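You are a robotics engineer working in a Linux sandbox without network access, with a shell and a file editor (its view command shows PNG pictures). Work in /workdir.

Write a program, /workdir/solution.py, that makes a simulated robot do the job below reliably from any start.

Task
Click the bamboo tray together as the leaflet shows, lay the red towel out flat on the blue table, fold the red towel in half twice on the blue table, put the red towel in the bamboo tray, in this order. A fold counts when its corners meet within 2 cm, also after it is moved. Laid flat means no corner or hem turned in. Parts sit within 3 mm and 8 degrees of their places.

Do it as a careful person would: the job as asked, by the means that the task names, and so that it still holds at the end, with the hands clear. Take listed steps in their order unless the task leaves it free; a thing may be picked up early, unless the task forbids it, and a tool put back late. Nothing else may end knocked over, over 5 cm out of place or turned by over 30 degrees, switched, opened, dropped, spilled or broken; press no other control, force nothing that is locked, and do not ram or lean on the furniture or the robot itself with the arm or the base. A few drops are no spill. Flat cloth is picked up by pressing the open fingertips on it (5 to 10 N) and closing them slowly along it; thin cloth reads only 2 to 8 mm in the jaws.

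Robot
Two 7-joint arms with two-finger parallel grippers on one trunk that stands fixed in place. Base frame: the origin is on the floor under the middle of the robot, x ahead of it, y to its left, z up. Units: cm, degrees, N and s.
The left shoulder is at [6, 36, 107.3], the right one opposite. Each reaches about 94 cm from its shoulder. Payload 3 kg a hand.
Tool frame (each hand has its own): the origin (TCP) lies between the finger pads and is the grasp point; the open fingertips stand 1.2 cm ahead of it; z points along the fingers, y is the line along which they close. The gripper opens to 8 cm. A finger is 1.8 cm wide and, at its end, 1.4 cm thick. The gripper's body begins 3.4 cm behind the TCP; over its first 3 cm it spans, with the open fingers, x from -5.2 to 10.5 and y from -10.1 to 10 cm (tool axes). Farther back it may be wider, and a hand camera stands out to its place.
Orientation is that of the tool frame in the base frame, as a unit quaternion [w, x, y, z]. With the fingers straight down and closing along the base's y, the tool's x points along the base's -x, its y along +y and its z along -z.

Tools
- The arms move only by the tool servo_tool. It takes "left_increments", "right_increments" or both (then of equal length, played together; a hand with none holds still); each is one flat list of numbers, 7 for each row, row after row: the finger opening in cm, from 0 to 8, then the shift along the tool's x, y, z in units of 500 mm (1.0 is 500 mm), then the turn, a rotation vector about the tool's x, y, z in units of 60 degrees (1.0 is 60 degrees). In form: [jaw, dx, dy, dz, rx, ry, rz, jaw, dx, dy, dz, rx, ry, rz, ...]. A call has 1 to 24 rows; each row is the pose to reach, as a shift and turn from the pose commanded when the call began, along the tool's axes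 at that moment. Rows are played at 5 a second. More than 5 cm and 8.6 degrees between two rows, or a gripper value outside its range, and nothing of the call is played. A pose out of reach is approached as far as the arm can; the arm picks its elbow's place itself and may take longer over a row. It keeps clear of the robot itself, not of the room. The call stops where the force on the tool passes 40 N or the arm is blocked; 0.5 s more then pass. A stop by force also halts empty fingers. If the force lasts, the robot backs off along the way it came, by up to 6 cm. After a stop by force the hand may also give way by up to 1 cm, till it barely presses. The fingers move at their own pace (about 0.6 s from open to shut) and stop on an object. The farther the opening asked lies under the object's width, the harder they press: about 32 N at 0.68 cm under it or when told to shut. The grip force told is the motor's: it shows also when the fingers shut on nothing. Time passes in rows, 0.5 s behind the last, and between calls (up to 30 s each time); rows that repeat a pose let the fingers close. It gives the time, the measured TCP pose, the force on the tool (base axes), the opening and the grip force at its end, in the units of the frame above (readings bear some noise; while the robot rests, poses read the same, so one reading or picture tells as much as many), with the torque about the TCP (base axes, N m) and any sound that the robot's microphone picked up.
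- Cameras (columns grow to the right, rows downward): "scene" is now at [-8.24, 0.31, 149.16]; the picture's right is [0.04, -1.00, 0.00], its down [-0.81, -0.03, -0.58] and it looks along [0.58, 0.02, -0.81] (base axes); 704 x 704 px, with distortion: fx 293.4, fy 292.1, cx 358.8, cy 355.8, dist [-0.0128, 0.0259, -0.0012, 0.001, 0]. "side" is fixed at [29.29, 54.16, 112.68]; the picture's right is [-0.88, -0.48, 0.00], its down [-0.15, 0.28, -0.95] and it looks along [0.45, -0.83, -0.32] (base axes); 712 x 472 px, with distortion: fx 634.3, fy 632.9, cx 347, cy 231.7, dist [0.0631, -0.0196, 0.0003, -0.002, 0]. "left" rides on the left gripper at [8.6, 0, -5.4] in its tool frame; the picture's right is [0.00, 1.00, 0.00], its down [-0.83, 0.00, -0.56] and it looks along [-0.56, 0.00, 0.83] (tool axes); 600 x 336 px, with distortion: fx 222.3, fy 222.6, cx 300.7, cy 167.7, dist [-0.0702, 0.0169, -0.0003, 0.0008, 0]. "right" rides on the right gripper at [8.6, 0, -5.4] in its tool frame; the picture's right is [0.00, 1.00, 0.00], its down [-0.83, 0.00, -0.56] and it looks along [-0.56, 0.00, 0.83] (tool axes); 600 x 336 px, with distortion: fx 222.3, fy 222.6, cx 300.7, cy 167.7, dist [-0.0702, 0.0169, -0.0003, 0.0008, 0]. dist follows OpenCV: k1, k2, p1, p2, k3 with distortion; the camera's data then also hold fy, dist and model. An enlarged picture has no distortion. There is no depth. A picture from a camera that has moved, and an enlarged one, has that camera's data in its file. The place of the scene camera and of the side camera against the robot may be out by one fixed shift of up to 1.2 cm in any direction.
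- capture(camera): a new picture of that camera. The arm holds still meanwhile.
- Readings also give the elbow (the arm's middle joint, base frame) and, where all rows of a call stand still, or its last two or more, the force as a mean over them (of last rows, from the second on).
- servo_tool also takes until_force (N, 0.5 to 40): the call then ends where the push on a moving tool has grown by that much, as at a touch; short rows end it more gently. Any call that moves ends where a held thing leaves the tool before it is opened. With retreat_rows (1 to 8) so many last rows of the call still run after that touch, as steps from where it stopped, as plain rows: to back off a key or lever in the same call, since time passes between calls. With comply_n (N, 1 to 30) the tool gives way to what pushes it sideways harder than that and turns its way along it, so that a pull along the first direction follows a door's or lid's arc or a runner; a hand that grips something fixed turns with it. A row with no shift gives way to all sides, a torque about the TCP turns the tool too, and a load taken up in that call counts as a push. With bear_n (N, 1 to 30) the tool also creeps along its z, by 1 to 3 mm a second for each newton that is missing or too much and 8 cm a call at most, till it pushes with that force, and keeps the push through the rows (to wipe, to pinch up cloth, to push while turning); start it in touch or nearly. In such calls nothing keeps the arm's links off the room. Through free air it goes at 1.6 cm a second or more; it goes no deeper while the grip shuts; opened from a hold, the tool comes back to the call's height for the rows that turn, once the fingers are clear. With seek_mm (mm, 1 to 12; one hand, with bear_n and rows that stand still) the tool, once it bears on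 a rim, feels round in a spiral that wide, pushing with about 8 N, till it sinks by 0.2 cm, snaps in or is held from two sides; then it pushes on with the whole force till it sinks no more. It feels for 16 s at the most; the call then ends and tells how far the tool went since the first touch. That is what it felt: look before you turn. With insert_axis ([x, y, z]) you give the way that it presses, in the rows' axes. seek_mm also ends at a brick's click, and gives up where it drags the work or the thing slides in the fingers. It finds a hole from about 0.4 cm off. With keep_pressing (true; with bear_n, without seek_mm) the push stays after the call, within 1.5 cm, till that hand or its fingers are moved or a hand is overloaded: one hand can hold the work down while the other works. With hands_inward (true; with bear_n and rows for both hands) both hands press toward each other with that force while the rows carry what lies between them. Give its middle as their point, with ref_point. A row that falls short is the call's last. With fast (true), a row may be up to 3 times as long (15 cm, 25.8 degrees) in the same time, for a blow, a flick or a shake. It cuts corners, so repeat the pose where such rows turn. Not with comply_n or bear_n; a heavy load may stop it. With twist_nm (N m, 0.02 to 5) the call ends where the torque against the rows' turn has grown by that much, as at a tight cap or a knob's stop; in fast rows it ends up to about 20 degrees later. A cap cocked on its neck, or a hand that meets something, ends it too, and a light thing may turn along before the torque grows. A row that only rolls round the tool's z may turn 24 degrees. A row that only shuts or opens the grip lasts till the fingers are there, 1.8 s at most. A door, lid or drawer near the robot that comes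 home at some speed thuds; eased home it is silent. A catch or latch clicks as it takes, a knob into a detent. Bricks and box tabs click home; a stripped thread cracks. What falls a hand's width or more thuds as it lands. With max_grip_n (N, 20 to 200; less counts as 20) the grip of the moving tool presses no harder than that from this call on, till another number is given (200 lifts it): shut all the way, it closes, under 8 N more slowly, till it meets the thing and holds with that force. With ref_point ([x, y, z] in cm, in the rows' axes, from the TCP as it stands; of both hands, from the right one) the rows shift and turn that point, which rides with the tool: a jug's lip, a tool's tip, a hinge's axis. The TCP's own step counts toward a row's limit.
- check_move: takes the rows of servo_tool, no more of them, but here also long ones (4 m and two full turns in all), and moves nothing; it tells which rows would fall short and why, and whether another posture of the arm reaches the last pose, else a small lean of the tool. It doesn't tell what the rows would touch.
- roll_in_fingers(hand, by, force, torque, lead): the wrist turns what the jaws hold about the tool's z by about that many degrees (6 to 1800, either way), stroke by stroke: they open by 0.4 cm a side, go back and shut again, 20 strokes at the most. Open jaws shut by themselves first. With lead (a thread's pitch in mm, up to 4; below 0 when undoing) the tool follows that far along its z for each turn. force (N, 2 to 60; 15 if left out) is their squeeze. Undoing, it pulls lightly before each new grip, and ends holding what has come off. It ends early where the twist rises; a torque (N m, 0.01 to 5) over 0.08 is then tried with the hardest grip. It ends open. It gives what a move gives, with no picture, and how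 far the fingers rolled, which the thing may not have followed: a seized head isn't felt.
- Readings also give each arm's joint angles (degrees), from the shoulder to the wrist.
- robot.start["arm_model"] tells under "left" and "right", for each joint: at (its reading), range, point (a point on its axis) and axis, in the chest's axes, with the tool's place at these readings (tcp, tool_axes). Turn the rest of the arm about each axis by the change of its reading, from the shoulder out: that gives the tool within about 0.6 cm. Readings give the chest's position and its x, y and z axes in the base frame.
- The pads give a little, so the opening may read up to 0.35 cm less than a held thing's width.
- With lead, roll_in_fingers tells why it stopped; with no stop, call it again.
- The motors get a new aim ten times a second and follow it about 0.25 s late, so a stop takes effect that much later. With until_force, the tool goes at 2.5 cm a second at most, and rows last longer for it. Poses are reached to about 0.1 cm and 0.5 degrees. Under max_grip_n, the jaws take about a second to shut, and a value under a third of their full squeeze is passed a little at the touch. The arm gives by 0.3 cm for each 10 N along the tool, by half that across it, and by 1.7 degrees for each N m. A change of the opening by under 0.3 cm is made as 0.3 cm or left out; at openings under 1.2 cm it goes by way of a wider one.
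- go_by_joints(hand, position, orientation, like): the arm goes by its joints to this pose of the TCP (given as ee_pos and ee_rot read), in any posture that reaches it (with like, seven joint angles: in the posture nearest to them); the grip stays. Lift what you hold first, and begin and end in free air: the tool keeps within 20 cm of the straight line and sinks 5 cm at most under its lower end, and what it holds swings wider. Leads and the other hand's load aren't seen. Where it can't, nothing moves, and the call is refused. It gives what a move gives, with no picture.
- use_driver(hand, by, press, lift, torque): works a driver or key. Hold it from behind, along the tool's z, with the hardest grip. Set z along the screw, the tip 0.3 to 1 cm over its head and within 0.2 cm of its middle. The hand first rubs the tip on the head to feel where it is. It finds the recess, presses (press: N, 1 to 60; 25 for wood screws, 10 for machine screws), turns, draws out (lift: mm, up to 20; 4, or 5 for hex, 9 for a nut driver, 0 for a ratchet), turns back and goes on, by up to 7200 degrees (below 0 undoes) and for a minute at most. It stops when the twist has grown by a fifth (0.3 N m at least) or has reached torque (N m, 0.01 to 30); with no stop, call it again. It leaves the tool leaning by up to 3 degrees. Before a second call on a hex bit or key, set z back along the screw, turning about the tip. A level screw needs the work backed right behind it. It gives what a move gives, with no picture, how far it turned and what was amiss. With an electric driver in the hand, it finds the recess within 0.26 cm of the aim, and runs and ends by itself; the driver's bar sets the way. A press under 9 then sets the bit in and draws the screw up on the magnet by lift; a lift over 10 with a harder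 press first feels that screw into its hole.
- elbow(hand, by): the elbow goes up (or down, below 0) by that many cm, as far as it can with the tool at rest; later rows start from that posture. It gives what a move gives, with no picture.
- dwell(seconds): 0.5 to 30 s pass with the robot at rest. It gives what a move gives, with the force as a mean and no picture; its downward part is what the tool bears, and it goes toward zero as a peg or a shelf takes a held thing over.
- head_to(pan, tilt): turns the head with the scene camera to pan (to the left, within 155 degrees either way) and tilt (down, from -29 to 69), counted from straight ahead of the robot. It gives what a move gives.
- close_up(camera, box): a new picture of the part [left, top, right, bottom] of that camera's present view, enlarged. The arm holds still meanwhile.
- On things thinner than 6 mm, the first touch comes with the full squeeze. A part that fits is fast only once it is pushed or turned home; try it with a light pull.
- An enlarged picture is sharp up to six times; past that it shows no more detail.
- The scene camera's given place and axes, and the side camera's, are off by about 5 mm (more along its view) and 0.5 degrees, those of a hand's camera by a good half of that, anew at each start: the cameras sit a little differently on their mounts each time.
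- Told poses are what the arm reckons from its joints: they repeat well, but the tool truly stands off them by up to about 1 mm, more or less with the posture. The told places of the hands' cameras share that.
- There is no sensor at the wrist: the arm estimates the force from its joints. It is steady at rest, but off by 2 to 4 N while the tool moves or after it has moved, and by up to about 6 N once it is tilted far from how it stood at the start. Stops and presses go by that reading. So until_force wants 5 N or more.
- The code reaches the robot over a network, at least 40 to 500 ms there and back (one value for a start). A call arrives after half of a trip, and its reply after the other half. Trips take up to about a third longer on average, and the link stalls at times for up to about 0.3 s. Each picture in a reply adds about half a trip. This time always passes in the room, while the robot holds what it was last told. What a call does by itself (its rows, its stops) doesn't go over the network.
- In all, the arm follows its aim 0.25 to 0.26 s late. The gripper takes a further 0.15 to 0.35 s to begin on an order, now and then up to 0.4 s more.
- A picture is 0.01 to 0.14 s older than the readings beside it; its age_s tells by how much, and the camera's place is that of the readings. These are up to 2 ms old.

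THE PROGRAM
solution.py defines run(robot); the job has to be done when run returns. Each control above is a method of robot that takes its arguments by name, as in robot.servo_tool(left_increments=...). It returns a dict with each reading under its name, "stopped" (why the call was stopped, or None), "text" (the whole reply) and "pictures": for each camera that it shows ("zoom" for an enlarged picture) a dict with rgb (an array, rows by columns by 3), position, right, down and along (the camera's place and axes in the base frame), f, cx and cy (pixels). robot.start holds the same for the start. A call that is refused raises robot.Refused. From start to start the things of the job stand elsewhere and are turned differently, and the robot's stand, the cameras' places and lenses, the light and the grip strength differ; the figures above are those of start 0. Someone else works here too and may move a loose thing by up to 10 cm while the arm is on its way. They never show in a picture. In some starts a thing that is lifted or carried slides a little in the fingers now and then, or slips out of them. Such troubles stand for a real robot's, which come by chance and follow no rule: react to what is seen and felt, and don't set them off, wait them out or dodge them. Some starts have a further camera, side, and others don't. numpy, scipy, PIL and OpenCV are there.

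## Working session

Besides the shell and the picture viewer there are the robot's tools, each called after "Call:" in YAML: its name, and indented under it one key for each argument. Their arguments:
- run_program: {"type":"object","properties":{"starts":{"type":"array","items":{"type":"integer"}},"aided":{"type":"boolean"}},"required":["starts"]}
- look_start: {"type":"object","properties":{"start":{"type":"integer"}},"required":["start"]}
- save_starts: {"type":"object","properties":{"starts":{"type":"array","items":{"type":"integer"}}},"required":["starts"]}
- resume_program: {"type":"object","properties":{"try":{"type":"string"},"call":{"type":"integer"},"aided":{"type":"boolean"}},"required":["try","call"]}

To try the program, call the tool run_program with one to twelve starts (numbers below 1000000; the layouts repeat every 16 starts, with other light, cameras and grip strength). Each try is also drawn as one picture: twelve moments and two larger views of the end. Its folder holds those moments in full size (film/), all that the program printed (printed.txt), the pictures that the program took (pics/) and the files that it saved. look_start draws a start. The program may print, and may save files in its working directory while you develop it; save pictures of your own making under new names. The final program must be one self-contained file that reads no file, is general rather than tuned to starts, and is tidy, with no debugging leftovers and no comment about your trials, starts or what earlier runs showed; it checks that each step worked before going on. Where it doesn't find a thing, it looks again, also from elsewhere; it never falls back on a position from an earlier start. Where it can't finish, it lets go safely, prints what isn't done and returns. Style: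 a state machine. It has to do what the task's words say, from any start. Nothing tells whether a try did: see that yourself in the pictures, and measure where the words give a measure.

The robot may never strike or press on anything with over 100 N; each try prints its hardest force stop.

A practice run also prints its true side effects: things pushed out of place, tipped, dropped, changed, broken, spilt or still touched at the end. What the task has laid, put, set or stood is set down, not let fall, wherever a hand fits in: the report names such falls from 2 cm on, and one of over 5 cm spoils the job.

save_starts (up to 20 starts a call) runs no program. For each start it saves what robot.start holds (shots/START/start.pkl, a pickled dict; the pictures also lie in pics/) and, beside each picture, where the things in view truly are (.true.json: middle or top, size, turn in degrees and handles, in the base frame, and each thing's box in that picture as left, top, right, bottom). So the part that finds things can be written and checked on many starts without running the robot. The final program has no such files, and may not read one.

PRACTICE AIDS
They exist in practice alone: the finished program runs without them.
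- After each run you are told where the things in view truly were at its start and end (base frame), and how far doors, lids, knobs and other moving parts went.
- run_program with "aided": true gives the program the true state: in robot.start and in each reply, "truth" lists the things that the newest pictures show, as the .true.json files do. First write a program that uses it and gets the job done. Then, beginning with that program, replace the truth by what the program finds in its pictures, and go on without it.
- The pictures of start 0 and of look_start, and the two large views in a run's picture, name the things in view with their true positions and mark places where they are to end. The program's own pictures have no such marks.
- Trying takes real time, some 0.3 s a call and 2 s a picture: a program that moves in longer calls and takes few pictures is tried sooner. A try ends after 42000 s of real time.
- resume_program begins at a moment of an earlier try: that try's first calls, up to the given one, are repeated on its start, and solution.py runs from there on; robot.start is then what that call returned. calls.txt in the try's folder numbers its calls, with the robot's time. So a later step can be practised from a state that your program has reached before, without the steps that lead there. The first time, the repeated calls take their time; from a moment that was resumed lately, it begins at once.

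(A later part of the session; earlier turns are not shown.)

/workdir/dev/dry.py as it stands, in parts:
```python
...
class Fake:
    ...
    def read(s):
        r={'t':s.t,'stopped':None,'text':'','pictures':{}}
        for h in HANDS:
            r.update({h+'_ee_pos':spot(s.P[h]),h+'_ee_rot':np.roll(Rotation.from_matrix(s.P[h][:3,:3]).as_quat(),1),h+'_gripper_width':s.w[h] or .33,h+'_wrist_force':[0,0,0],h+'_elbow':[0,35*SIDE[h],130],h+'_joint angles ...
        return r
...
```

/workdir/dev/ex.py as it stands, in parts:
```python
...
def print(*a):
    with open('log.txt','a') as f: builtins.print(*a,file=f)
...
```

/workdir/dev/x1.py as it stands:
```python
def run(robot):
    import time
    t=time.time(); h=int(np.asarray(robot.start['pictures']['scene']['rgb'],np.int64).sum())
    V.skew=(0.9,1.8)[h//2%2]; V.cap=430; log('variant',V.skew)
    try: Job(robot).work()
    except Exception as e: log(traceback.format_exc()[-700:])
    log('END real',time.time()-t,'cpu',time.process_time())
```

```bash
cd /workdir; cat runs/031_start290/log.txt | cut -c1-300 | head -30; cat runs/031_start290/printed.txt | tail; cat runs/031_start290/calls.txt | cut -c1-150 | head -24; cat src/e_arms.py
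```

```text
   0.0 variant 0.90
   0.0 == look_round 0
   2.5 table 1.12 [41.23  0.69 74.  ] tray 1.58
   2.5 == calibrate 0
  21.7   tray in view 2 1.61 [ 0.39  1.55 -0.82] err [-0.19  0.24 -0.07] yaw -0.0 tilt 0/0.0
  21.7 calibrated [ 0.09  0.22 -0.22  0.08  0.27  0.02] [0.93 0.93 0.9  0.96] err [ 0.04  0.03 -0.07] yaw 0.1 tilt 0/0.0
  27.5      ! joints [] [] [('left', [34.96, 49.93, 107.95], [-8, -44, -16, 155, -11, 68, -16]), ('right', [34.99, -50.0, 108.02], [-26, -42, 0, 156, 0, 67, -26])]
  27.5 scene [-0.23  0.12 -0.03 -0.37  0.41  0.39] [0.92 0.86] [40.38  0.05 74.  ]
  27.5 == find_parts 0
  27.5   tray in view 7 1.60 [0.   0.11 0.03] err [ 0.04  0.14 -0.07] yaw 0.2 tilt 0/0.0
  27.5 ~~~~~~~~~~~~~~~~~^^
  File "solution.py", line 1040, in looks_for_parts
    yield self.parts_in(self.eyes.scene((front, front + 48), (middle - 36, middle + 26)), False), SURE
          ~~~~~~~~~~~~~^^^^^^^^^^^^^^^^^^^^^^^^^^^^^^^^^^^^^^^^^^^^^^^^^^^^^^^^^^^^^^^^^^^^^^^^^
  File "solution.py", line 1002, in parts_in
    pose, score = find_part(view, kind, *where, self.tray, known)
                  ~~~~~~~~~^^^^^^^^^^^^^^^^^^^^^^^^^^^^^^^^^^^^^^
  File "solution.py", line 521, in find_part
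    poses = [resting(kind, lying, yaw, floor) for yaw in range(0, 360 if lying else 180, 5)]
             ~~~~~~~^^^^^^^^^^^^^^^^^^^^^^^^^
TypeError: resting() takes 2 positional arguments but 4 were given

  27.5 END real 79.54 cpu 4.43
1 2.5 s servo_tool
2 3.8 s head_to
3 4.0 s capture
4 4.4 s close_up
5 8.1 s servo_tool
6 9.3 s dwell
7 9.6 s close_up
8 12.2 s servo_tool
9 13.4 s dwell
10 13.7 s close_up
11 16.9 s servo_tool
12 18.2 s dwell
13 18.4 s close_up
14 20.4 s servo_tool
15 21.7 s dwell
16 21.9 s close_up
17 26.1 s servo_tool
18 27.5 s go_by_joints
19 27.7 s close_up
20 28.7 s close_up
21 30.1 s close_up


# ---------------------------------------------------------------- arms

def hand_at(point, heading, lean=0.0):
    """Fingers down, the camera on the side of the heading; with lean the wrist moves to that side."""
    return shift(*point) @ turn(Z, heading) @ turn(X, 180) @ turn(Y, -lean)


def tips_at(point, heading, lean=np.zeros(3)):
    """The fingertips at a point; lean is a level vector, in degrees, along which the wrist leans over."""
    return motion(np.r_[point, np.cross(Z, lean)]) @ hand_at(TIP * Z, heading)


def tips(pose):
    return carry(pose, TIP * Z)


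def raised(pose, height):
    return shift(0, 0, height) @ pose


def shoulder(hand):
    return np.array([6.0, 36.0 * SIDE[hand], 107.3])


def easy_posture(hand):
    return [27 * SIDE[hand], -42, 0, 155, 0, 67, 26 * SIDE[hand]]


def slant(pose):
    """The rotation vector that tips a tool from straight down to its direction."""
    axis = np.cross(-Z, pose[:3, 2])
    return unit(axis + 1e-9 * X) * np.degrees(np.arccos(np.clip(-pose[2, 2], -1, 1)))


def winding(hand, pose):
    """How far the wrist is wound outward from the camera facing its shoulder; about -120 to 210 is in reach."""
    upright = motion(np.r_[0, 0, 0, -slant(pose)]) @ pose
    return wrap(-SIDE[hand] * (bearing(upright[:3, 0]) - bearing(shoulder(hand) - spot(pose))), 45)


def outreach(hand, pose):
    """From the shoulder to the wrist."""
    return carry(pose, -21 * Z) - shoulder(hand)


def strain(hand, pose):
    """Zero for a pose that the arm reaches with ease, about 1 at its limits."""
    stretch = np.linalg.norm(outreach(hand, pose))
    return (max(0, stretch - 72, 31 - stretch) / 5) ** 2 + max(0, (abs(winding(hand, pose) - 45) - 120) / 35) ** 2


def reaching(hand, point):
    """How a wrist has to lean toward its shoulder for the fingertips to reach a point with ease."""
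    way = unit((shoulder(hand) - point) * [1, 1, 0])
    return way * next((lean for lean in range(0, 70, 2)
                       if np.linalg.norm(outreach(hand, tips_at(point, 0, lean * way))) < 71), 70)


def fingers(opening):
    inner = opening / 2
    return [Prism([(-1.05, side * y, z) for y, z in ((inner, TIP), (inner + 1.4, TIP), (inner + 2.6, -3.4), (inner, -3.4))],
                  2.1 * X) for side in (1, -1)]


def resting(pose, opening):
    """A pose raised or lowered till its lowest fingertip just meets the table."""
    return raised(pose, TOP - carry(pose, grid((-0.9, 0.9), (-opening / 2 - 1.4, opening / 2 + 1.4), [TIP]))[:, 2].min())


def hand_shape(opening):
    return Shape([box((-5.2, 5.2), (-10.1, 10.1), (-10, -3.4)), box((5, 10.5), (-2.5, 2.5), (-10, -3.4)),
                  box((-5.5, 5.5), (-5.5, 5.5), (-28, -10)), *fingers(opening)], pitch=0.8)


def gap(shape, pose, others):
    """The least distance from a shape to other things (shape, pose); below zero where they overlap."""
    least = np.inf
    for other, other_pose in others:
        between = inverse(other_pose) @ pose
        least = min(least, other.distance(carry(between, shape.points)).min(),
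                    shape.distance(carry(inverse(between), other.points)).min())
    return least


class Arms:
    """Moves the hands through poses of the base frame."""

    def __init__(self, robot):
        self.robot, self.reading = robot, robot.start
        self.jaw = dict.fromkeys(HANDS, 8.0)
        self.clicks = 0             # how often something was heard to click home

    def pose(self, hand):
        pose = shift(*self.reading[hand + "_ee_pos"])
        pose[:3, :3] = Rotation.from_quat(np.roll(self.reading[hand + "_ee_rot"], -1)).as_matrix()
        return pose

    def width(self, hand):
        return self.reading[hand + "_gripper_width"]

    def force(self, hand):
        return np.array(self.reading[hand + "_wrist_force"])

    def increments(self, plan):
        return {hand + "_increments": [float(value) for jaw, pose in rows
                                       for value in (jaw, *difference(self.pose(hand), pose) / np.repeat([50, 60], 3))]
                for hand, rows in plan.items()}

    def play(self, plan, **options):
        """One call of rows (opening, pose) for each hand in the plan; tells whether it ran to its end."""
        self.reading = self.robot.servo_tool(**self.increments(plan), **options)
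        self.jaw.update({hand: rows[-1][0] for hand, rows in plan.items()})
        self.clicks += bool(re.search("heard:.*(snap|click)", self.reading["text"]))
        note(self, plan, options)  #DEV
        if "left the tool" in (self.reading["stopped"] or ""):
            raise Slip("what the hand held has slipped out of it")
        return not self.reading["stopped"]

    def follow(self, paths, step=4.5, jaw=None, rest=0, **options):
        """Lead hands through their lists of poses, all together; tells whether they arrived."""
        self.jaw.update({hand: jaw for hand in paths if jaw is not None})
        limits = np.array([step, 20.0 if step > 5 else 8.0])
        if step > 5:
            options["fast"] = True
        waypoints = list(zip(*paths.values()))
        while waypoints:
            now, rows = [self.pose(hand) for hand in paths], []
            for goals in waypoints:
                count = max(1, *(int(np.ceil((apart(a, b) / limits).max() - 0.05)) for a, b in zip(now, goals)))
                rows += [[a @ motion(difference(a, b) * (k + 1) / count) for a, b in zip(now, goals)]
                         for k in range(count)]
                now = goals
            rows += rows[-1:] * rest if len(rows) + rest <= 24 else []
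            rows, waypoints = rows[:24], rows[24:]
            plan = {hand: [(self.jaw[hand], row[k]) for row in rows] for k, hand in enumerate(paths)}
            if not self.play(plan, **options):
                return False
            slack = [6, 20] if waypoints else [0.8, 3]
            if any(np.any(apart(self.pose(hand), plan[hand][-1][1]) > slack) for hand in paths):
                return False
        return True

    def can_follow(self, paths):
        """Whether the robot reckons that the hands get through their poses; nothing moves."""
        plan = {hand: [(self.jaw[hand], pose) for pose in poses] for hand, poses in paths.items()}
        try:
            text = self.robot.check_move(**self.increments(plan))["text"]
            if "fall short" in text: log("    check", text[:330])  #DEV
            return "fall short" not in text
        except self.robot.Refused as refusal:
            log("    check refused", refusal)  #DEV
            return False

    def move(self, hand, *poses, **options):
        return self.follow({hand: poses}, **options)

    def rise(self, hands, height, **options):
        return self.follow({hand: [raised(self.pose(hand), height)] for hand in hands}, **options)

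    def grip(self, hands, opening, **options):
        self.play({hand: [(opening, self.pose(hand))] for hand in hands}, **options)

    def route(self, hand, goal, height):
        """Poses up to a height, across with the wrist unwinding the way it can, and down to the goal."""
        start = self.pose(hand)
        a, b = (np.r_[spot(pose)[:2], max(height, pose[2, 3]), slant(pose), winding(hand, pose)] for pose in (start, goal))
        poses = []
        for share in np.linspace(0, 1, 4):
            state = a + (b - a) * share
            heading = bearing(shoulder(hand) - state[:3]) - SIDE[hand] * state[6]
            poses.append(motion(state[:6]) @ hand_at((0, 0, 0), heading))
        return poses + [goal]

    def travel(self, goals, height=TOP + 16, step=9.0, jaw=None):
        """Bring hands to poses in free air, changing an arm's posture if it falls short."""
        if not self.follow({hand: self.route(hand, goal, height) for hand, goal in goals.items()}, step, jaw, rest=1):
            if self.reading["stopped"]:
                raise Trouble("a hand was stopped on its way: " + self.reading["stopped"])
        for hand, goal in goals.items():
            if np.any(apart(self.pose(hand), goal) > [0.8, 3]) and not self.move(hand, goal):
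                self.rise([hand], max(0, height + 6 - self.pose(hand)[2, 3]))
                self.repose(hand, raised(goal, max(0, height + 6 - goal[2, 3])))
                if not self.move(hand, goal):
                    raise Trouble(f"the {hand} hand does not reach its goal")

    def repose(self, hand, goal, like=None):
        """Go to a pose by the joints, which frees an arm from an awkward posture."""
        w_last = Rotation.from_matrix(goal[:3, :3]).as_quat()
        try:
            self.reading = self.robot.go_by_joints(hand=hand, position=spot(goal).tolist(),
                                                   orientation=np.roll(w_last, 1).tolist(), **({"like": like} if like else {}))
            note(self, {}, "joints")  #DEV
        except self.robot.Refused as refusal:
            raise Trouble(f"the {hand} arm finds no posture: {refusal}")

    def reach_out(self, hand):
        """Swing an elbow forward over its shoulder; led round the outside, it could not follow the hand inward."""
        self.repose(hand, hand_at((68, 36 * SIDE[hand], 100), 180), [0, 17, 0, 106, 0, 57, 0])

    def park(self, hands=HANDS, jaw=None):
        """Take hands out to the sides, clear of the table and of the scene camera's view."""
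        goals, step = {hand: hand_at((35, 50 * SIDE[hand], 108), 180) for hand in hands}, 9
        for hand, goal in goals.items():
            if abs(self.reading[hand + "_joint angles"][0]) > 100 and self.reading[hand + "_elbow"][2] < 120:
                log("  low elbow", hand, self.reading[hand + "_elbow"], self.reading[hand + "_joint angles"])  #DEV
                step = 3
                self.rise([hand], max(0, TOP + 20 - self.pose(hand)[2, 3]), step=step)
                with contextlib.suppress(Trouble):
                    self.repose(hand, goal, easy_posture(hand))
        away = {hand: goal for hand, goal in goals.items() if np.any(apart(self.pose(hand), goal) > [1, 3])}
        if away:
            self.travel(away, TOP + 22, step, jaw)
        for hand, goal in goals.items():
            twisted = np.abs(np.subtract(self.reading[hand + "_joint angles"], easy_posture(hand))).max() > 60
            if twisted or SIDE[hand] * self.reading[hand + "_elbow"][1] < 27:
                self.repose(hand, goal, easy_posture(hand))
```

```bash
cd /workdir; grep -n "resting" src/*; cat dev/build.py; cat dev/dry.py | head -80
```

```text
src/d_find.py:44:def resting(kind, lying, yaw, floor=TOP):
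src/d_find.py:100:        poses = [resting(kind, lying, yaw, floor) for yaw in range(0, 360 if lying else 180, 5)]
src/e_arms.py:67:def resting(pose, opening):
src/i_towel.py:142:        plan = {hand: [(opening, raised(resting(pose, opening), under)) for opening, pose in rows]
"""build.py [final] [extra dev files...]"""
import sys,glob,re
a=sys.argv[1:]; src=''.join(open(f).read() for f in sorted(glob.glob('/workdir/src/[a-z]_*.py')))
if a[:1]==['final']: src=''.join(l for l in src.splitlines(True) if '#DEV' not in l)
else: src+='\n'+''.join(open('/workdir/dev/'+f).read()+'\n' for f in ['devtools.py']+a)
compile(src,'solution.py','exec'); open('/workdir/solution.py','w').write(src)
"""dry run of the towel states with an ideal robot and drawn outlines"""
import sys,os,subprocess
subprocess.run(['python3','/workdir/dev/build.py','x1.py']); os.chdir('/tmp')
exec(open('/workdir/solution.py').read())
QUIET=len(sys.argv)>1
def log(*a):
    if not QUIET: print(*['%.2f'%x if isinstance(x,(float,np.floating)) else x for x in a])
def note(*a): pass
V.peeks=False
class Fake:
    class Refused(Exception): pass
    def __init__(s):
        s.P={h:hand_at((35,50*SIDE[h],108),180) for h in HANDS}; s.w={h:8 for h in HANDS}; s.t=0; s.start=s.read(); s.worst={}
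    def read(s):
        r={'t':s.t,'stopped':None,'text':'','pictures':{}}
        for h in HANDS:
            r.update({h+'_ee_pos':spot(s.P[h]),h+'_ee_rot':np.roll(Rotation.from_matrix(s.P[h][:3,:3]).as_quat(),1),h+'_gripper_width':s.w[h] or .33,h+'_wrist_force':[0,0,0],h+'_elbow':[0,35*SIDE[h],130],h+'_joint angles':np.array([27,-42,0,155,0,67,26])*[SIDE[h],1,1,1,1,1,SIDE[h]]})
        return r
    def servo_tool(s,**k):
        for h in HANDS:
            if h+'_increments' not in k: continue
            rows=np.reshape(k[h+'_increments'],(-1,7)); assert len(rows)<=24; P0=prev=s.P[h]
            for row in rows:
                P=P0@motion(row[1:]*np.repeat([50,60],3)); assert np.all(apart(prev,P)<np.array([5,8.6])*(3 if k.get('fast') else 1)),apart(prev,P); prev=P
                st=strain(h,P); low=carry(P,hand_shape(row[0]).prisms[0].corners)
                key=(STATE[0],h)
                if st>s.worst.get(key,(.3,))[0]: s.worst[key]=(round(st,1),spot(P).round(),round(winding(h,P)))
                g=gap(HAND,P,[(TOPBOX,shift(job.front,0,TOP))]) if P[2,3]<TOP+10 else 9
                if g<.5: print('   BODY',STATE[0],h,round(g,1),spot(P))
            s.P[h]=P; s.w[h]=rows[-1,0]
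        s.t+=len(rows)*.2+.9
        if k.get('until_force')==5 and STATE[0]=='spread':
            m=(spot(s.P['left'])+spot(s.P['right']))/2
            d=spot(s.P['left'])-spot(s.P['right']); sp=min(np.linalg.norm(d),41 if V.lay=='B' else 24)
            for h in HANDS: s.P[h]=placed(s.P[h],spot(s.P[h])-SIDE[h]*unit(d)*(np.linalg.norm(d)-sp)/2)
        return s.read()
    def check_move(s,**k): return {'text':'every row is in reach'}
    def go_by_joints(s,hand,position,orientation,like=None):
        P=shift(*position); P[:3,:3]=Rotation.from_quat(np.roll(orientation,-1)).as_matrix(); s.P[hand]=P; return s.read()
HAND=Shape([box((-5.2,10.5),(-10.1,10.1),(-6.4,-3.4))],pitch=1); TOPBOX=Shape([box((0,70),(-60,60),(-2,0))],pitch=6)
class FV:
    n=0; truth=[]
    def __init__(s,poly): s.m=cv2.fillPoly(np.zeros((1200,1600),np.float32),[np.rint(s.project(np.array(poly))).astype(np.int32)],1)
    def project(s,p): return np.stack([800-p[...,1]*8,1100-p[...,0]*8],-1)
    def colour(s,n): return s.m if n=='towel' else 1-s.m
def rect(x,y,dx,dy,yaw=0): return carry(shift(x,y,TOP)@turn(Z,yaw),[(-dx/2,dy/2,0),(-dx/2,-dy/2,0),(dx/2,-dy/2,0),(dx/2,dy/2,0)])
STATE=['']
for front,cy,first,lay in ((45.3,-15,'flat','A'),(30.3,-5,'turned','A'),(40.3,5,'heap','A'),(40.3,-15,'heap','B'),(35.3,0,'heap','B'),(45.3,-5,'heap','B'),(45.3,-5,'turned','B')):
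    print('#####',front,cy,first,lay); V.lay=lay
    robot=Fake(); job=Job(robot); job.table=shift(front,cy,TOP); job.seated=[0,1,2,3]; job.calibrated=True; job.leaflet=shift(front+44,cy,TOP); job.tray=shift(front+14.5,job.middle-50,TOP)@turn(Z,90); m=job.middle
    poly=[{'flat':rect(front+23,cy+25,35.4,49.9,4),'turned':rect(front+23,cy+33,35.4,49.9,26),'heap':rect(front+24,cy+20,20,19)}[first]]
    job.eyes.scene=lambda x,y: FV(poly[0]); job.eyes.hand=lambda h: FV(poly[0]); job.follow_tray=lambda: None; job.slide_tray=lambda g: setattr(job,'tray',g)
    state=job.judge_towel; n=0; ns=0
    while state and n<30 and STATE[0]!='stow' or n==0:
        STATE[0]=name=state.__name__; n+=1
        if name!='judge_towel': print('==',name,round(robot.t))
        if name=='spread' and job.trailing is None: pass
        if name=='fold_again': poly[0]=rect(front+18,m,30,25)
        state=state()
        if name=='spread': ns+=1; poly[0]=rect(front+19,13,34,49.9) if ns>1 else rect(front+19,13,30,47,3)
        if name in('smooth','drag'): poly[0]=rect(front+20,m+5,35.4,49.9)
        if name=='fold': poly[0]=rect(front+20.3,m,35.4,25,2)
        if name=='fold_again': poly[0]=rect(front+11.5,m,17.7,25)
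        if name=='draw_to_edge': poly[0]=rect(front-1.9+17.7/job.folds,m,35.4/job.folds,25)
    print(round(robot.t),robot.worst)
```

```bash
cd /workdir; sed -i 's/^def resting(pose, opening):/def touching(pose, opening):/' src/e_arms.py; sed -i 's/raised(resting(pose, opening), under)/raised(touching(pose, opening), under)/' src/i_towel.py
cat > dev/build.py <<'E'
"""build.py [final] [extra dev files...]"""
import sys,glob,re,ast,collections,builtins
a=sys.argv[1:]; src=''.join(open(f).read() for f in sorted(glob.glob('/workdir/src/[a-z]_*.py')))
def lint(src,final):
    tree=ast.parse(src); names=collections.Counter(); members=collections.defaultdict(list)
    for n in tree.body:
        if isinstance(n,(ast.FunctionDef,ast.ClassDef)): names[n.name]+=1
        if isinstance(n,ast.Assign):
            for t in n.targets:
                for m in ast.walk(t):
                    if isinstance(m,ast.Name): names[m.id]+=1
        if isinstance(n,ast.ClassDef) and n.name in('Workplace','Assembly','Laundry','Job'):
            for m in n.body:
                if isinstance(m,ast.FunctionDef): members[m.name].append(n.name)
                if isinstance(m,ast.Assign):
                    for t in m.targets:
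                        for k in ast.walk(t):
                            if isinstance(k,ast.Name): members[k.id].append(n.name)
    for k,v in names.items():
        if v>1: print('DUPLICATE',k)
    for k,v in members.items():
        if len(v)>1 and k!='__init__': print('DUPLICATE member',k,v)
    loads={m.id for m in ast.walk(tree) if isinstance(m,ast.Name) and isinstance(m.ctx,ast.Load)}
    attrs={m.attr for m in ast.walk(tree) if isinstance(m,ast.Attribute) and isinstance(m.ctx,ast.Load)}
    if final:
        print('unused',[k for k in names if k not in loads and k!='run'],[m.name for c in tree.body if isinstance(c,ast.ClassDef) for m in c.body if isinstance(m,ast.FunctionDef) and m.name not in attrs and m.name[0]!='_'],[k for k in members if k not in attrs and k[0]!='_'])
        bound={m.id for m in ast.walk(tree) if isinstance(m,ast.Name) and not isinstance(m.ctx,ast.Load)}|{m.arg for m in ast.walk(tree) if isinstance(m,ast.arg)}|{m.name for m in ast.walk(tree) if isinstance(m,(ast.FunctionDef,ast.ClassDef,ast.ExceptHandler))}|{(m.asname or m.name).split('.')[0] for m in ast.walk(tree) if isinstance(m,ast.alias)}
        print('unbound',sorted(loads-bound-set(dir(builtins))))
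lint(src if a[:1]!=['final'] else ''.join(l for l in src.splitlines(True) if '#DEV' not in l),a[:1]==['final'])
if a[:1]==['final']: src=''.join(l for l in src.splitlines(True) if '#DEV' not in l)
else: src+='\n'+''.join(open('/workdir/dev/'+f).read()+'\n' for f in ['devtools.py']+a)
compile(src,'solution.py','exec'); open('/workdir/solution.py','w').write(src)
E
python3 dev/build.py final; python3 dev/build.py x1.py; cat src/h_assembly.py
```

```text
unused ['SKEW', 'NEAR'] ['lift', 'force'] []
unbound ['V']


# ---------------------------------------------------------------- putting the tray together

def top_grip(kind, along=0.0):
    """The tool in the frame of a standing part that it holds from above."""
    return hand_at((along, 0, SHAPES[kind].high[2] - 0.5), 0)


class Assembly(Workplace):
    """The states that click the parts into the tray. The right hand does the work, the left helps."""

    fumbled = None              # where the next part lay when the fingers last failed to take it
    bared = 0                   # how often the towel was drawn off a part
    mirages = ()                # places where a close look showed no part after all

    @property
    def kind(self):
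        """The part of the leaflet's next step."""
        return next(kind for k, (kind, _) in enumerate(SITES) if k not in self.seated)

    def open_table(self, points):
        """Which points lie on the bare table within the right hand's reach."""
        return self.bare(points, 1) & (np.linalg.norm((points - shoulder("right"))[..., :2], axis=-1) < 94)

    def parts_in(self, view, inside):
        """The loose parts that a view shows on the table, or inside the tray, as (score, kind, pose)."""
        if inside:
            kinds = [self.kind]
            where = spot(self.tray), TOP + FLOOR, lambda points: in_tray(self.tray, points)
        else:
            kinds = sorted((kind for k, (kind, _) in enumerate(SITES) if k not in self.seated), key="block".__eq__)
            where = spot(self.table) + 30 * X, TOP, self.open_table
        found, known = [], self.seated_parts()
        for kind in kinds:
            pose, score = find_part(view, kind, *where, self.tray, known)
            if score > 0.6 and (kind == self.kind or score < 1): log("  seen", view.n, kind, score, *(() if pose is None else (spot(pose), is_lying(pose), versus(view, kind, pose))))  #DEV
            if score > 0.7:
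                red = sample(view.colour("towel"), view.project(carry(pose, SHAPES[kind].core))).mean()
                if red > 0.03: log("  red", red)  #DEV
                doubt = 0.25 * sum(np.linalg.norm(middle_of(kind, pose) - point) < 3 for point in self.mirages)
                found.append((score * (red < 0.12) - doubt, kind, pose))
                known = known + [(SHAPES[kind], pose)]
        return found

    def part_near(self, view, point):
        """The next part's pose and score in a view of the right hand: on the table, in the tray or at its site."""
        kind, tray = self.kind, self.tray
        known = [self.own_hand(), *self.seated_parts(), *((SHAPES[other], at) for other, at in self.loose[1:])]
        found = [find_part(view, kind, point, floor, lambda p: region(p) & (np.linalg.norm(p - point, axis=-1) < 20), tray, known)
                 for floor, region in ((TOP, self.open_table), (TOP + FLOOR, lambda p: in_tray(tray, p, -2)))]
        colour = part_colour(view, kind, point, tray)
        found += [search(view, SHAPES[kind], [tray @ site], cells((-0.4, 0.5), (-0.4, 0.5), 0.2), colour, 0.2, 1, known)
                  for k, (other, site) in enumerate(SITES) if other == kind and k not in self.seated
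                  if sample(colour, view.project(carry(tray @ site, SHAPES[kind].core))).mean() > 0.6]
        log("  near", view.n, *((round(s, 2), spot(p), is_lying(p), versus(view, kind, p)) for p, s in found if s > 0.4))  #DEV
        return max(found, key=lambda item: item[1])

    def find_again(self):
        """Look from above for the part that was last under the right hand."""
        point = spot(self.arms.pose("right")) * [1, 1, 0] + TOP * Z
        self.arms.park(jaw=8.0)
        self.follow_tray()
        self.arms.travel({"right": looking_at(point, 33, 180, 22)})
        pose, score = self.part_near(self.eyes.hand("right"), point)
        if score < 0.6:
            return self.find_parts
        self.loose[0] = self.kind, pose
        return self.pick

    def looks_for_parts(self):
        """Ever wider looks for the parts; each gives what it shows and the score that ends the search."""
        (x, y, _), front, middle = spot(self.tray), self.front, self.table[1, 3]
        yield self.parts_in(self.eyes.scene((front, front + 48), (middle - 36, middle + 26)), False), SURE
        yield self.parts_in(self.eyes.scene((x - 20, x + 20), (y - 20, y + 20)), True), SURE
        for aside in (-36, 36):
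            yield self.parts_in(self.eyes.scene((front, front + 60), (middle + aside - 32, middle + aside + 32)), False), 1.1
        for heading in (270, 200) if self.kind != "rail" else ():
            self.arms.travel({"right": looking_at((front + 26, middle - 6, TOP), 38, heading, 0)})
            yield self.parts_in(self.eyes.hand("right"), False), 1.15

    def find_parts(self):
        """Find the next part; if it shows nowhere, the towel may lie on it."""
        self.arms.park(jaw=8.0)
        self.follow_tray()
        seen, best = [], 0
        for found, enough in self.looks_for_parts():
            seen = sorted(seen + found, key=lambda item: (item[1] != self.kind, -item[0]))
            best = max([score for score, kind, _ in seen if kind == self.kind], default=0)
            if best > enough:
                break
        self.loose = []
        for _, kind, pose in seen:
            if all(np.linalg.norm(middle_of(kind, pose) - middle_of(*other)) > 2.5 for other in self.loose):
                self.loose.append((kind, pose))
        return self.draw_tray_near if best > (SURE if self.kind == "rail" else 0.8) else self.draw_towel_aside

    def draw_tray_near(self):
        """Slide the tray toward the robot if its far side is out of easy reach."""
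        def effort(tray):
            return max(min(strain("right", tray @ site @ flip @ top_grip(kind)) for flip in (np.eye(4), HALF_TURN))
                       for k, (kind, site) in enumerate(SITES) if k not in self.seated)

        log("  effort", effort(self.tray))  #DEV
        if effort(self.tray) > 0.05 and not in_tray(self.tray, spot(self.loose[0][1])):
            options = [(3 * effort(tray) + 0.02 * np.linalg.norm(way), tray)
                       for way in cells((-20, 0), (-6, 7), 2.0) for tray in [shift(*way) @ self.tray]
                       if on_table(self.table, carry(tray, TRAY_BODY.corners), 1).all()]
            for cost, tray in sorted(options, key=lambda item: item[0]):
                if cost < 3 * effort(self.tray) and self.way_is_clear(tray):
                    log("  slide", spot(self.tray), spot(tray), effort(tray))  #DEV
                    self.slide_tray(tray)
                    break
        return self.pick

    def plan_grasp(self, pose, lift=0.0):
        """The best way to take the next part: the tool's pose, the opening, the part's pose in the tool, the room."""
        kind, lying, others = self.kind, is_lying(pose), self.obstacles()
        shape, middle, heading = SHAPES[kind], middle_of(kind, pose), bearing(pose[:3, 0])
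        openings = [{"rail": 3.6, "board": 7.2, "block": 6.2}[kind]] if lying else [3.6, 2.4]
        height = middle[2] - shape.high[1] + TIP + 0.15 + lift if lying else pose[2, 3] + shape.high[2] - 0.5
        tilts = (0, 8, -8) if kind == "rail" else (0,) if lying else (0, 8, -8, 16, -16, 24, -24, 32, -32)
        hands, options = {opening: hand_shape(opening) for opening in openings}, []
        for flip, along, lean, tilt, opening in itertools.product(
                (0, 180), (0, 1.2, -1.2, 2.4, -2.4), (0, 10, -10, 20, -20), tilts, openings):
            if lying and (along < 0 or lean < 0):
                continue
            corner = 0.9 * abs(np.sin(np.radians(lean))) + lying * (opening / 2 + 1.4) * abs(np.sin(np.radians(tilt)))
            square = hand_at((*middle[:2], height + corner), heading + flip) @ shift(along, 0, 0)
            tool = square @ turn(X, tilt) @ turn(Y, -lean)
            cost = strain("right", tool) + abs(along) / shape.high[0] + abs(lean) / 50 + abs(tilt) / (30 - 20 * lying)
            cost += abs(winding("right", tool)) / 2000 + (openings[0] - opening) / 2
            options.append((cost, tool, opening, inverse(square @ turn(Y, -lean)) @ pose))
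        least, best = np.inf, None
        for cost, tool, opening, held in sorted(options, key=lambda item: item[0]):
            if cost >= least:
                break
            room = min(gap(hands[opening], tool, others), carry(tool, hands[opening].prisms[0].corners)[:, 2].min() - TOP)
            cost += 2 * max(0, 1.2 - room) + 5 * max(0, 0.3 - room)
            if cost < least:
                least, best = cost, (tool, opening, held, room)
        log("  grasp", least, "room", best[3], best[1], spot(best[0]), slant(best[0]), winding("right", best[0]))  #DEV
        return best

    def pick(self):
        """Look at the next part from close by, take it and lift it."""
        arms, (kind, pose) = self.arms, self.loose[0]
        tool, opening, _, _ = self.plan_grasp(pose)
        aside = tool[:3, 1] * np.sign(tool[:3, 1] @ (shoulder("right") - spot(tool))) * [1, 1, 0]
        arms.travel({"right": shift(*(4.5 * aside + 9 * Z)) @ tool}, jaw=max(opening, 3.6))
        view = self.eyes.hand("right")
        hidden = [self.own_hand()] + [(SHAPES[other], at) for other, at in self.loose[1:]]
        pose, score = search(view, SHAPES[kind], [slid(pose, (0, 0, yaw)) for yaw in range(-12, 13, 3)],
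                             cells((-2, 2.1), (-2, 2.1), 0.25), part_colour(view, kind, spot(pose), self.tray), 0.25, 2, hidden)
        log("  close", view.n, score, difference(self.loose[0][1], pose)[[0, 1, 5]], versus(view, kind, pose))  #DEV
        if score < SURE:
            other, merit = self.part_near(view, spot(pose))
            if merit > max(0.75, score + 0.2):
                self.loose[0] = kind, other
                return self.pick
            if score < 0.55:
                self.mirages += (middle_of(*self.loose[0]),)
                return self.find_parts
        self.loose[0] = kind, pose
        if self.bared < 2 and sample(view.colour("towel"), view.project(carry(pose, SHAPES[kind].core))).mean() > 0.08:
            return self.draw_towel_aside
        around = view.project(middle_of(kind, pose) + cells((-5, 5), (-5, 5), 0.5, -0.6))
        tool, opening, held, room = self.plan_grasp(pose, 0.35 * (sample(view.colour("towel"), around).mean() > 0.03))
        if room < 0.15 or self.fumbled is not None and np.linalg.norm(middle_of(kind, pose) - self.fumbled) < 2:
            return self.shove
        self.fumbled = middle_of(kind, pose)
        above = tool @ shift(0, 0, -5)
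        arms.travel({"right": above}, height=above[2, 3] + 4, step=4.5, jaw=opening)
        if not arms.move("right", tool, step=1.5, until_force=10):
            raise Trouble(f"the fingers do not get down round the {kind}")
        arms.grip(["right"], 0)
        across = {"rail": 1.0}.get(kind, SHAPES[kind].high[2]) if is_lying(pose) else 1.3
        log("  gripped", arms.width("right"), arms.reading["right_finger_force"], arms.force("right"))  #DEV
        if abs(arms.width("right") - across) > 0.35:
            arms.grip(["right"], opening)
            raise Trouble(f"the {kind} is not squarely in the fingers")
        self.held, self.fumbled = held, None
        arms.move("right", raised(tool, 2.5), raised(shift(*(aside * 1.5)) @ tool, 9), step=3)
        self.check_hold()
        return self.stand_up if is_lying(pose) else self.align

    def shove(self):
        """Press on a part that is hard to take, and slide it to where the fingers have room round it."""
        arms, (kind, pose), others = self.arms, self.loose[0], self.obstacles()
        top = np.r_[middle_of(kind, pose)[:2], carry(pose, SHAPES[kind].points)[:, 2].max()]
        open_hand, shut_hand = hand_shape(6), hand_shape(0)
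        inward = toward(bearing(shoulder("right") - top))
        start = max((tips_at(top, bearing(pose[:3, 0]) + quarter, lean * inward)
                     for quarter in range(0, 360, 90) for lean in (0, 12, 24, 36)),
                    key=lambda tool: (min(1, gap(shut_hand, tool, others)) - strain("right", tool)
                                      - np.linalg.norm(slant(tool)) / 100))

        def merit(way):
            grasps = [tips_at(top + way - 1.1 * Z, bearing(pose[:3, 0]) + flip) for flip in (0, 180)]
            return (max(min(1.5, gap(open_hand, tool, others)) - strain("right", tool) for tool in grasps)
                    + sum(min(1.5, gap(SHAPES[kind], shift(*(way * share)) @ pose, others)) for share in (0.3, 0.65, 1))
                    - 9 * (not on_table(self.table, top + way, 5)) - np.linalg.norm(way) / 30)

        way = max((far * toward(angle) for far in (4, 7, 11) for angle in range(0, 360, 20)), key=merit)
        self.fumbled = None
        arms.travel({"right": raised(start, 5)}, height=top[2] + 9, step=4.5, jaw=0)
        if not arms.move("right", raised(start, -0.6), step=0.5, until_force=6):
            touch = arms.pose("right")
            arms.play({"right": [(0, shift(*(way * share)) @ touch) for share in np.r_[0, 0, np.linspace(0, 1, 12)]]}, bear_n=6)
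        log("  shoved", top, way, tips(arms.pose("right")), arms.force("right"))  #DEV
        arms.rise(["right"], 8)
        return self.find_again

    def check_hold(self):
        if self.arms.width("right") < 0.6:
            raise Trouble(f"the {self.kind} has slipped out of the fingers")

    def stand_up(self):
        """Turn a lying part upright: the left hand takes its end and rolls it, the right takes it anew."""
        arms, kind = self.arms, self.kind
        shape = SHAPES[kind]
        way = np.sign(self.held[0, 0])                       # the part's x along the tool's x, or against it
        level = hand_at((min(self.front + 19, 61), -6, TOP + 17), -75)
        flat = motion(np.r_[0, 0, 0, 0, np.degrees(np.arcsin(way * self.held[2, 0])), 0])
        arms.travel({"right": raised(level @ flat, -7)}, height=TOP + 10, step=4.5)
        arms.move("right", level @ flat, rest=1)
        part = arms.pose("right") @ self.held @ (np.eye(4) if way > 0 else HALF_TURN)
        reach = shape.high[0] - 1.1
        hold = shift(-reach, 0, 2.7 if kind == "rail" else shape.middle[2]) @ turn(Y, 90) @ HALF_TURN
        roll = -90 * np.sign(part[:3, 2] @ np.cross(level[:3, 0], Z))
        lying = part @ shift(*shape.middle) @ turn(X, -4 * np.sign(part[2, 1]) * (kind == "rail")) @ shift(*-shape.middle)
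        left = lying @ hold
        ready = turn(left[:3, 2], roll) @ left
        ready = placed(ready, spot(left) - 12 * left[:3, 2])
        arms.travel({"left": hand_at(spot(ready) + [0, 12, 8], 180)}, jaw=4.5)
        if not (arms.move("left", ready, step=9) and arms.move("left", left @ shift(0, 0, -5), step=9)
                and arms.move("left", left, step=2.5, rest=1)):
            raise Trouble("the left hand does not reach the part")
        arms.grip(["left"], 0)
        log("  left holds", arms.width("left"), arms.force("left"), arms.force("right"))  #DEV
        if abs(arms.width("left") - 1.3) > 0.35:
            raise Trouble(f"the left hand has missed the {kind}")
        arms.grip(["right"], 8.0)
        self.held = None
        upright = placed(ready, spot(left))
        right = upright @ inverse(hold) @ top_grip(kind, max(0, 4.5 - reach))
        arms.move("right", raised(right, 4))
        arms.move("left", upright, step=9, rest=1)
        arms.move("right", right, jaw=4.0, step=1.5, rest=1)
        arms.grip(["right"], 0)
        log("  right holds", arms.width("right"), arms.force("left"), arms.force("right"))  #DEV
        if abs(arms.width("right") - 1.3) > 0.35:
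            raise Trouble(f"the right hand has missed the {kind}")
        self.held = inverse(arms.pose("right")) @ arms.pose("left") @ inverse(hold)
        arms.grip(["left"], 4.5)
        arms.move("left", upright @ shift(0, 0, -10), hand_at(spot(ready) + [0, 12, 8], 180), step=9)
        return self.align

    def held_in(self, view):
        """The held part's pose in the tool as the hand's camera shows it; it may have slid in the fingers."""
        tool, hidden, fits = self.arms.pose("right"), [self.own_hand()], []
        for along, pitch in itertools.product((0, 0.3, -0.3, 0.9, -0.9), (0, 8, -8)):
            def held(n):
                return motion([along + n[0], n[1], n[2], 0, pitch + n[3], 0]) @ self.held

            numbers, (share,) = fit(lambda n: [(view, view.camera, SHAPES[self.kind], tool @ held(n), hidden)],
                                    np.array([0.5, 0.1, 0.4, 3] if pitch else [0.5, 0.1, 0.1, 0.25]), (14, 6, 3, 2))
            fits.append((share - 0.02 * abs(along) - 0.12 * bool(pitch), held(numbers)))
        share, held = max(fits, key=lambda item: item[0])
        log("  held", view.n, share, difference(np.eye(4), held @ inverse(self.held))[[0, 1, 2, 4]], "before", versus(view, self.kind, tool @ self.held), "after", versus(view, self.kind, tool @ held))  #DEV
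        pickle.dump((view.n, self.kind, self.held, self.tray), open("held.pkl", "ab"))  #DEV
        if share < 0.4:
            raise Trouble(f"the {self.kind} sits askew in the fingers")
        return held

    def align(self):
        """Carry the held part to its place, and see from high and from low how the tray and the part stand."""
        arms, kind = self.arms, self.kind

        def cost(item):
            tool = self.tray @ item[1] @ inverse(self.held)
            crowded = max(0, 1 - gap(hand_shape(2), tool, self.surroundings(self.loose[1:])))
            unwinding = abs(winding("right", tool) - winding("right", arms.pose("right")))
            return strain("right", tool) + 3 * crowded + unwinding / 900

        def look(aside, height):
            inward = unit((spot(self.tray) - spot(self.tray @ site)) * [1, 1, 0])
            goal = placed(self.tray @ site, spot(self.tray @ site) * [1, 1, 0] + aside * inward + (TOP + RIM + height) * Z)
            arms.travel({"right": goal @ inverse(self.held)}, height=TOP + 13, step=4.5)
            self.check_hold()
            return self.eyes.hand("right")

        def hidden():
            return [self.own_hand(), (SHAPES[kind], arms.pose("right") @ self.held), *self.seated_parts()]

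        self.site = min(((k, site @ flip) for k, (other, site) in enumerate(SITES) for flip in (np.eye(4), HALF_TURN)
                         if other == kind and k not in self.seated), key=cost)
        site = self.site[1]
        self.tray = self.tray_in(look(10, 12), hidden())
        view = look(4, 3.5)
        self.held = self.held_in(view)
        numbers, (share,) = fit(lambda n: [(view, view.camera, TRAY_WITH_PINS, slid(self.tray, n), hidden())],
                                np.array([0.2, 0.2, 0.5]), (6, 4, 2.5, 2))
        self.tray = slid(self.tray, numbers)
        log("  low", share, numbers, versus(view, "tray", self.tray))  #DEV
        return self.insert if share > 0.4 else self.align

    def enter_slot(self, site):
        """Dip one corner into the slot, bring it up against its side and its end, and swing the rest in after it."""
        arms, length, grip = self.arms, SHAPES[self.kind].high[0], inverse(self.held)
        end = np.sign(grip[0, 3] + 0.5 * grip[0, 0])
        side = np.sign(site[:3, 1] @ (shoulder("right") - spot(site)))

        def dipped(depth, back, aside, roll, rise=0.8):
            """The tool's pose with the leading corner that deep and that far from its place."""
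            corner = np.array([end * length, side * 0.6, 0])
            return (site @ shift(*(corner + [-end * back, -side * aside, RIM - FLOOR - depth]))
                    @ turn(Y, end * np.degrees(rise / length)) @ turn(X, -side * roll) @ shift(*-corner) @ grip)

        arms.move("right", dipped(-1.5, 0.7, 0.3, 10), dipped(-0.4, 0.7, 0.3, 10), step=2, rest=2)
        arms.move("right", dipped(0.27, 0.7, 0.3, 10), dipped(0.3, 0.7, 0.3, 10), dipped(0.42, 0.7, -0.2, 10),
                  *(dipped(0.7 - roll / 40, 0.7, -0.15, roll) for roll in (8, 6, 4, 2, 0)),
                  dipped(0.7, -0.2, -0.05, 0), step=0.17)
        log("  slid", difference(dipped(0.7, -0.2, -0.05, 0), arms.pose("right")), arms.force("right"))  #DEV
        arms.move("right", *(dipped(0.7, max(-0.5, 0.6 * rise - 0.68), -0.05, 0, rise) for rise in np.linspace(0.7, 0, 8)),
                  dipped(1.6, -0.45, -0.05, 0, 0), step=0.2, until_force=12)
        log("  swung", difference(dipped(1.6, -0.1, -0.05, 0, 0), arms.pose("right")), arms.force("right"))  #DEV
        arms.play({"right": [(0, arms.pose("right"))] * 5}, bear_n=12)

    def enter_pins(self, site):
        """Lower the rail's feet onto the pins, feeling round if they land on top, and press till it clicks."""
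        arms, home, clicks = self.arms, site @ inverse(self.held), self.arms.clicks
        arms.move("right", raised(home, 2.5), raised(home, 1.5), step=2, rest=2)
        arms.move("right", raised(home, 0.55), step=0.2, until_force=5)
        log("  eased", difference(home, arms.pose("right")), arms.force("right"))  #DEV
        if arms.pose("right")[2, 3] > home[2, 3] + 0.68:
            arms.play({"right": [(0, arms.pose("right"))] * 3}, bear_n=10, seek_mm=3, insert_axis=(-home[2, :3]).tolist())
            log("  sought", difference(home, arms.pose("right")), arms.force("right"), extra(arms.reading))  #DEV
        for force in (12, 22, 30):
            if arms.clicks == clicks and arms.pose("right")[2, 3] < home[2, 3] + 0.75:
                arms.play({"right": [(0, arms.pose("right"))] * 6}, bear_n=force)
                log("  pressed", force, difference(home, arms.pose("right")), arms.force("right"))  #DEV
        if arms.clicks == clicks and arms.pose("right")[2, 3] < home[2, 3] + 0.4:
            arms.move("right", raised(arms.pose("right"), -1.6), step=0.08)
            log("  forced", difference(home, arms.pose("right")), arms.force("right"))  #DEV
        if arms.clicks == clicks:
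            raise Trouble("the rail has not clicked home")

    def insert(self):
        """Put the held part in, check that it is home and let go of it."""
        arms, kind = self.arms, self.kind
        index, site = self.site[0], self.tray @ self.site[1]
        if kind == "rail":
            self.enter_pins(site)
        else:
            self.enter_slot(site)
            log("  home", difference(site @ inverse(self.held), arms.pose("right")), arms.force("right"))  #DEV
            if abs(difference(site, arms.pose("right") @ self.held)[2]) > 0.35:
                raise Trouble(f"the {kind} has not gone down into its slot")
        arms.grip(["right"], 4.0)
        self.held = None
        self.seated.append(index)
        self.loose = []
        arms.rise(["right"], 8)
        view = self.eyes.hand("right")  #DEV
        pickle.dump((view.n, kind, site, self.tray), open("seat.pkl", "ab"))  #DEV
        log("  seated", view.n, versus(view, kind, site), versus(view, "tray", self.tray))  #DEV
        return self.carry_on

    def put_part_down(self):
        """Set a part that a hand still holds down in the tray, or under the left hand on the table."""
        arms = self.arms
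        holding = [hand for hand in HANDS if arms.jaw[hand] == 0 and arms.width(hand) > 0.6]
        if "right" in holding and self.held is not None:
            if arms.pose("left")[2, 2] > -0.5:
                arms.grip(["left"], 5.0)
                arms.move("left", arms.pose("left") @ shift(0, 0, -12))
            arms.move("right", raised(arms.pose("right"), 4), step=1)
            if arms.width("right") > 0.6 and arms.reading["stopped"] is None:
                heading = wrap(bearing(self.tray[:3, 0]), 200, 180)
                arms.travel({"right": hand_at(spot(self.tray) + 9 * Z, heading)}, height=TOP + 14, step=4.5)
            holding = ["right"]
        for hand in holding[::-1]:
            arms.move(hand, placed(arms.pose(hand), [*spot(arms.pose(hand))[:2], TOP + 1.5]), step=0.5, until_force=6)
            arms.grip([hand], min(8.0, arms.width(hand) + 2.5))
            arms.move(hand, arms.pose(hand) @ shift(0, 0, -6), step=2)
        self.held = None
```

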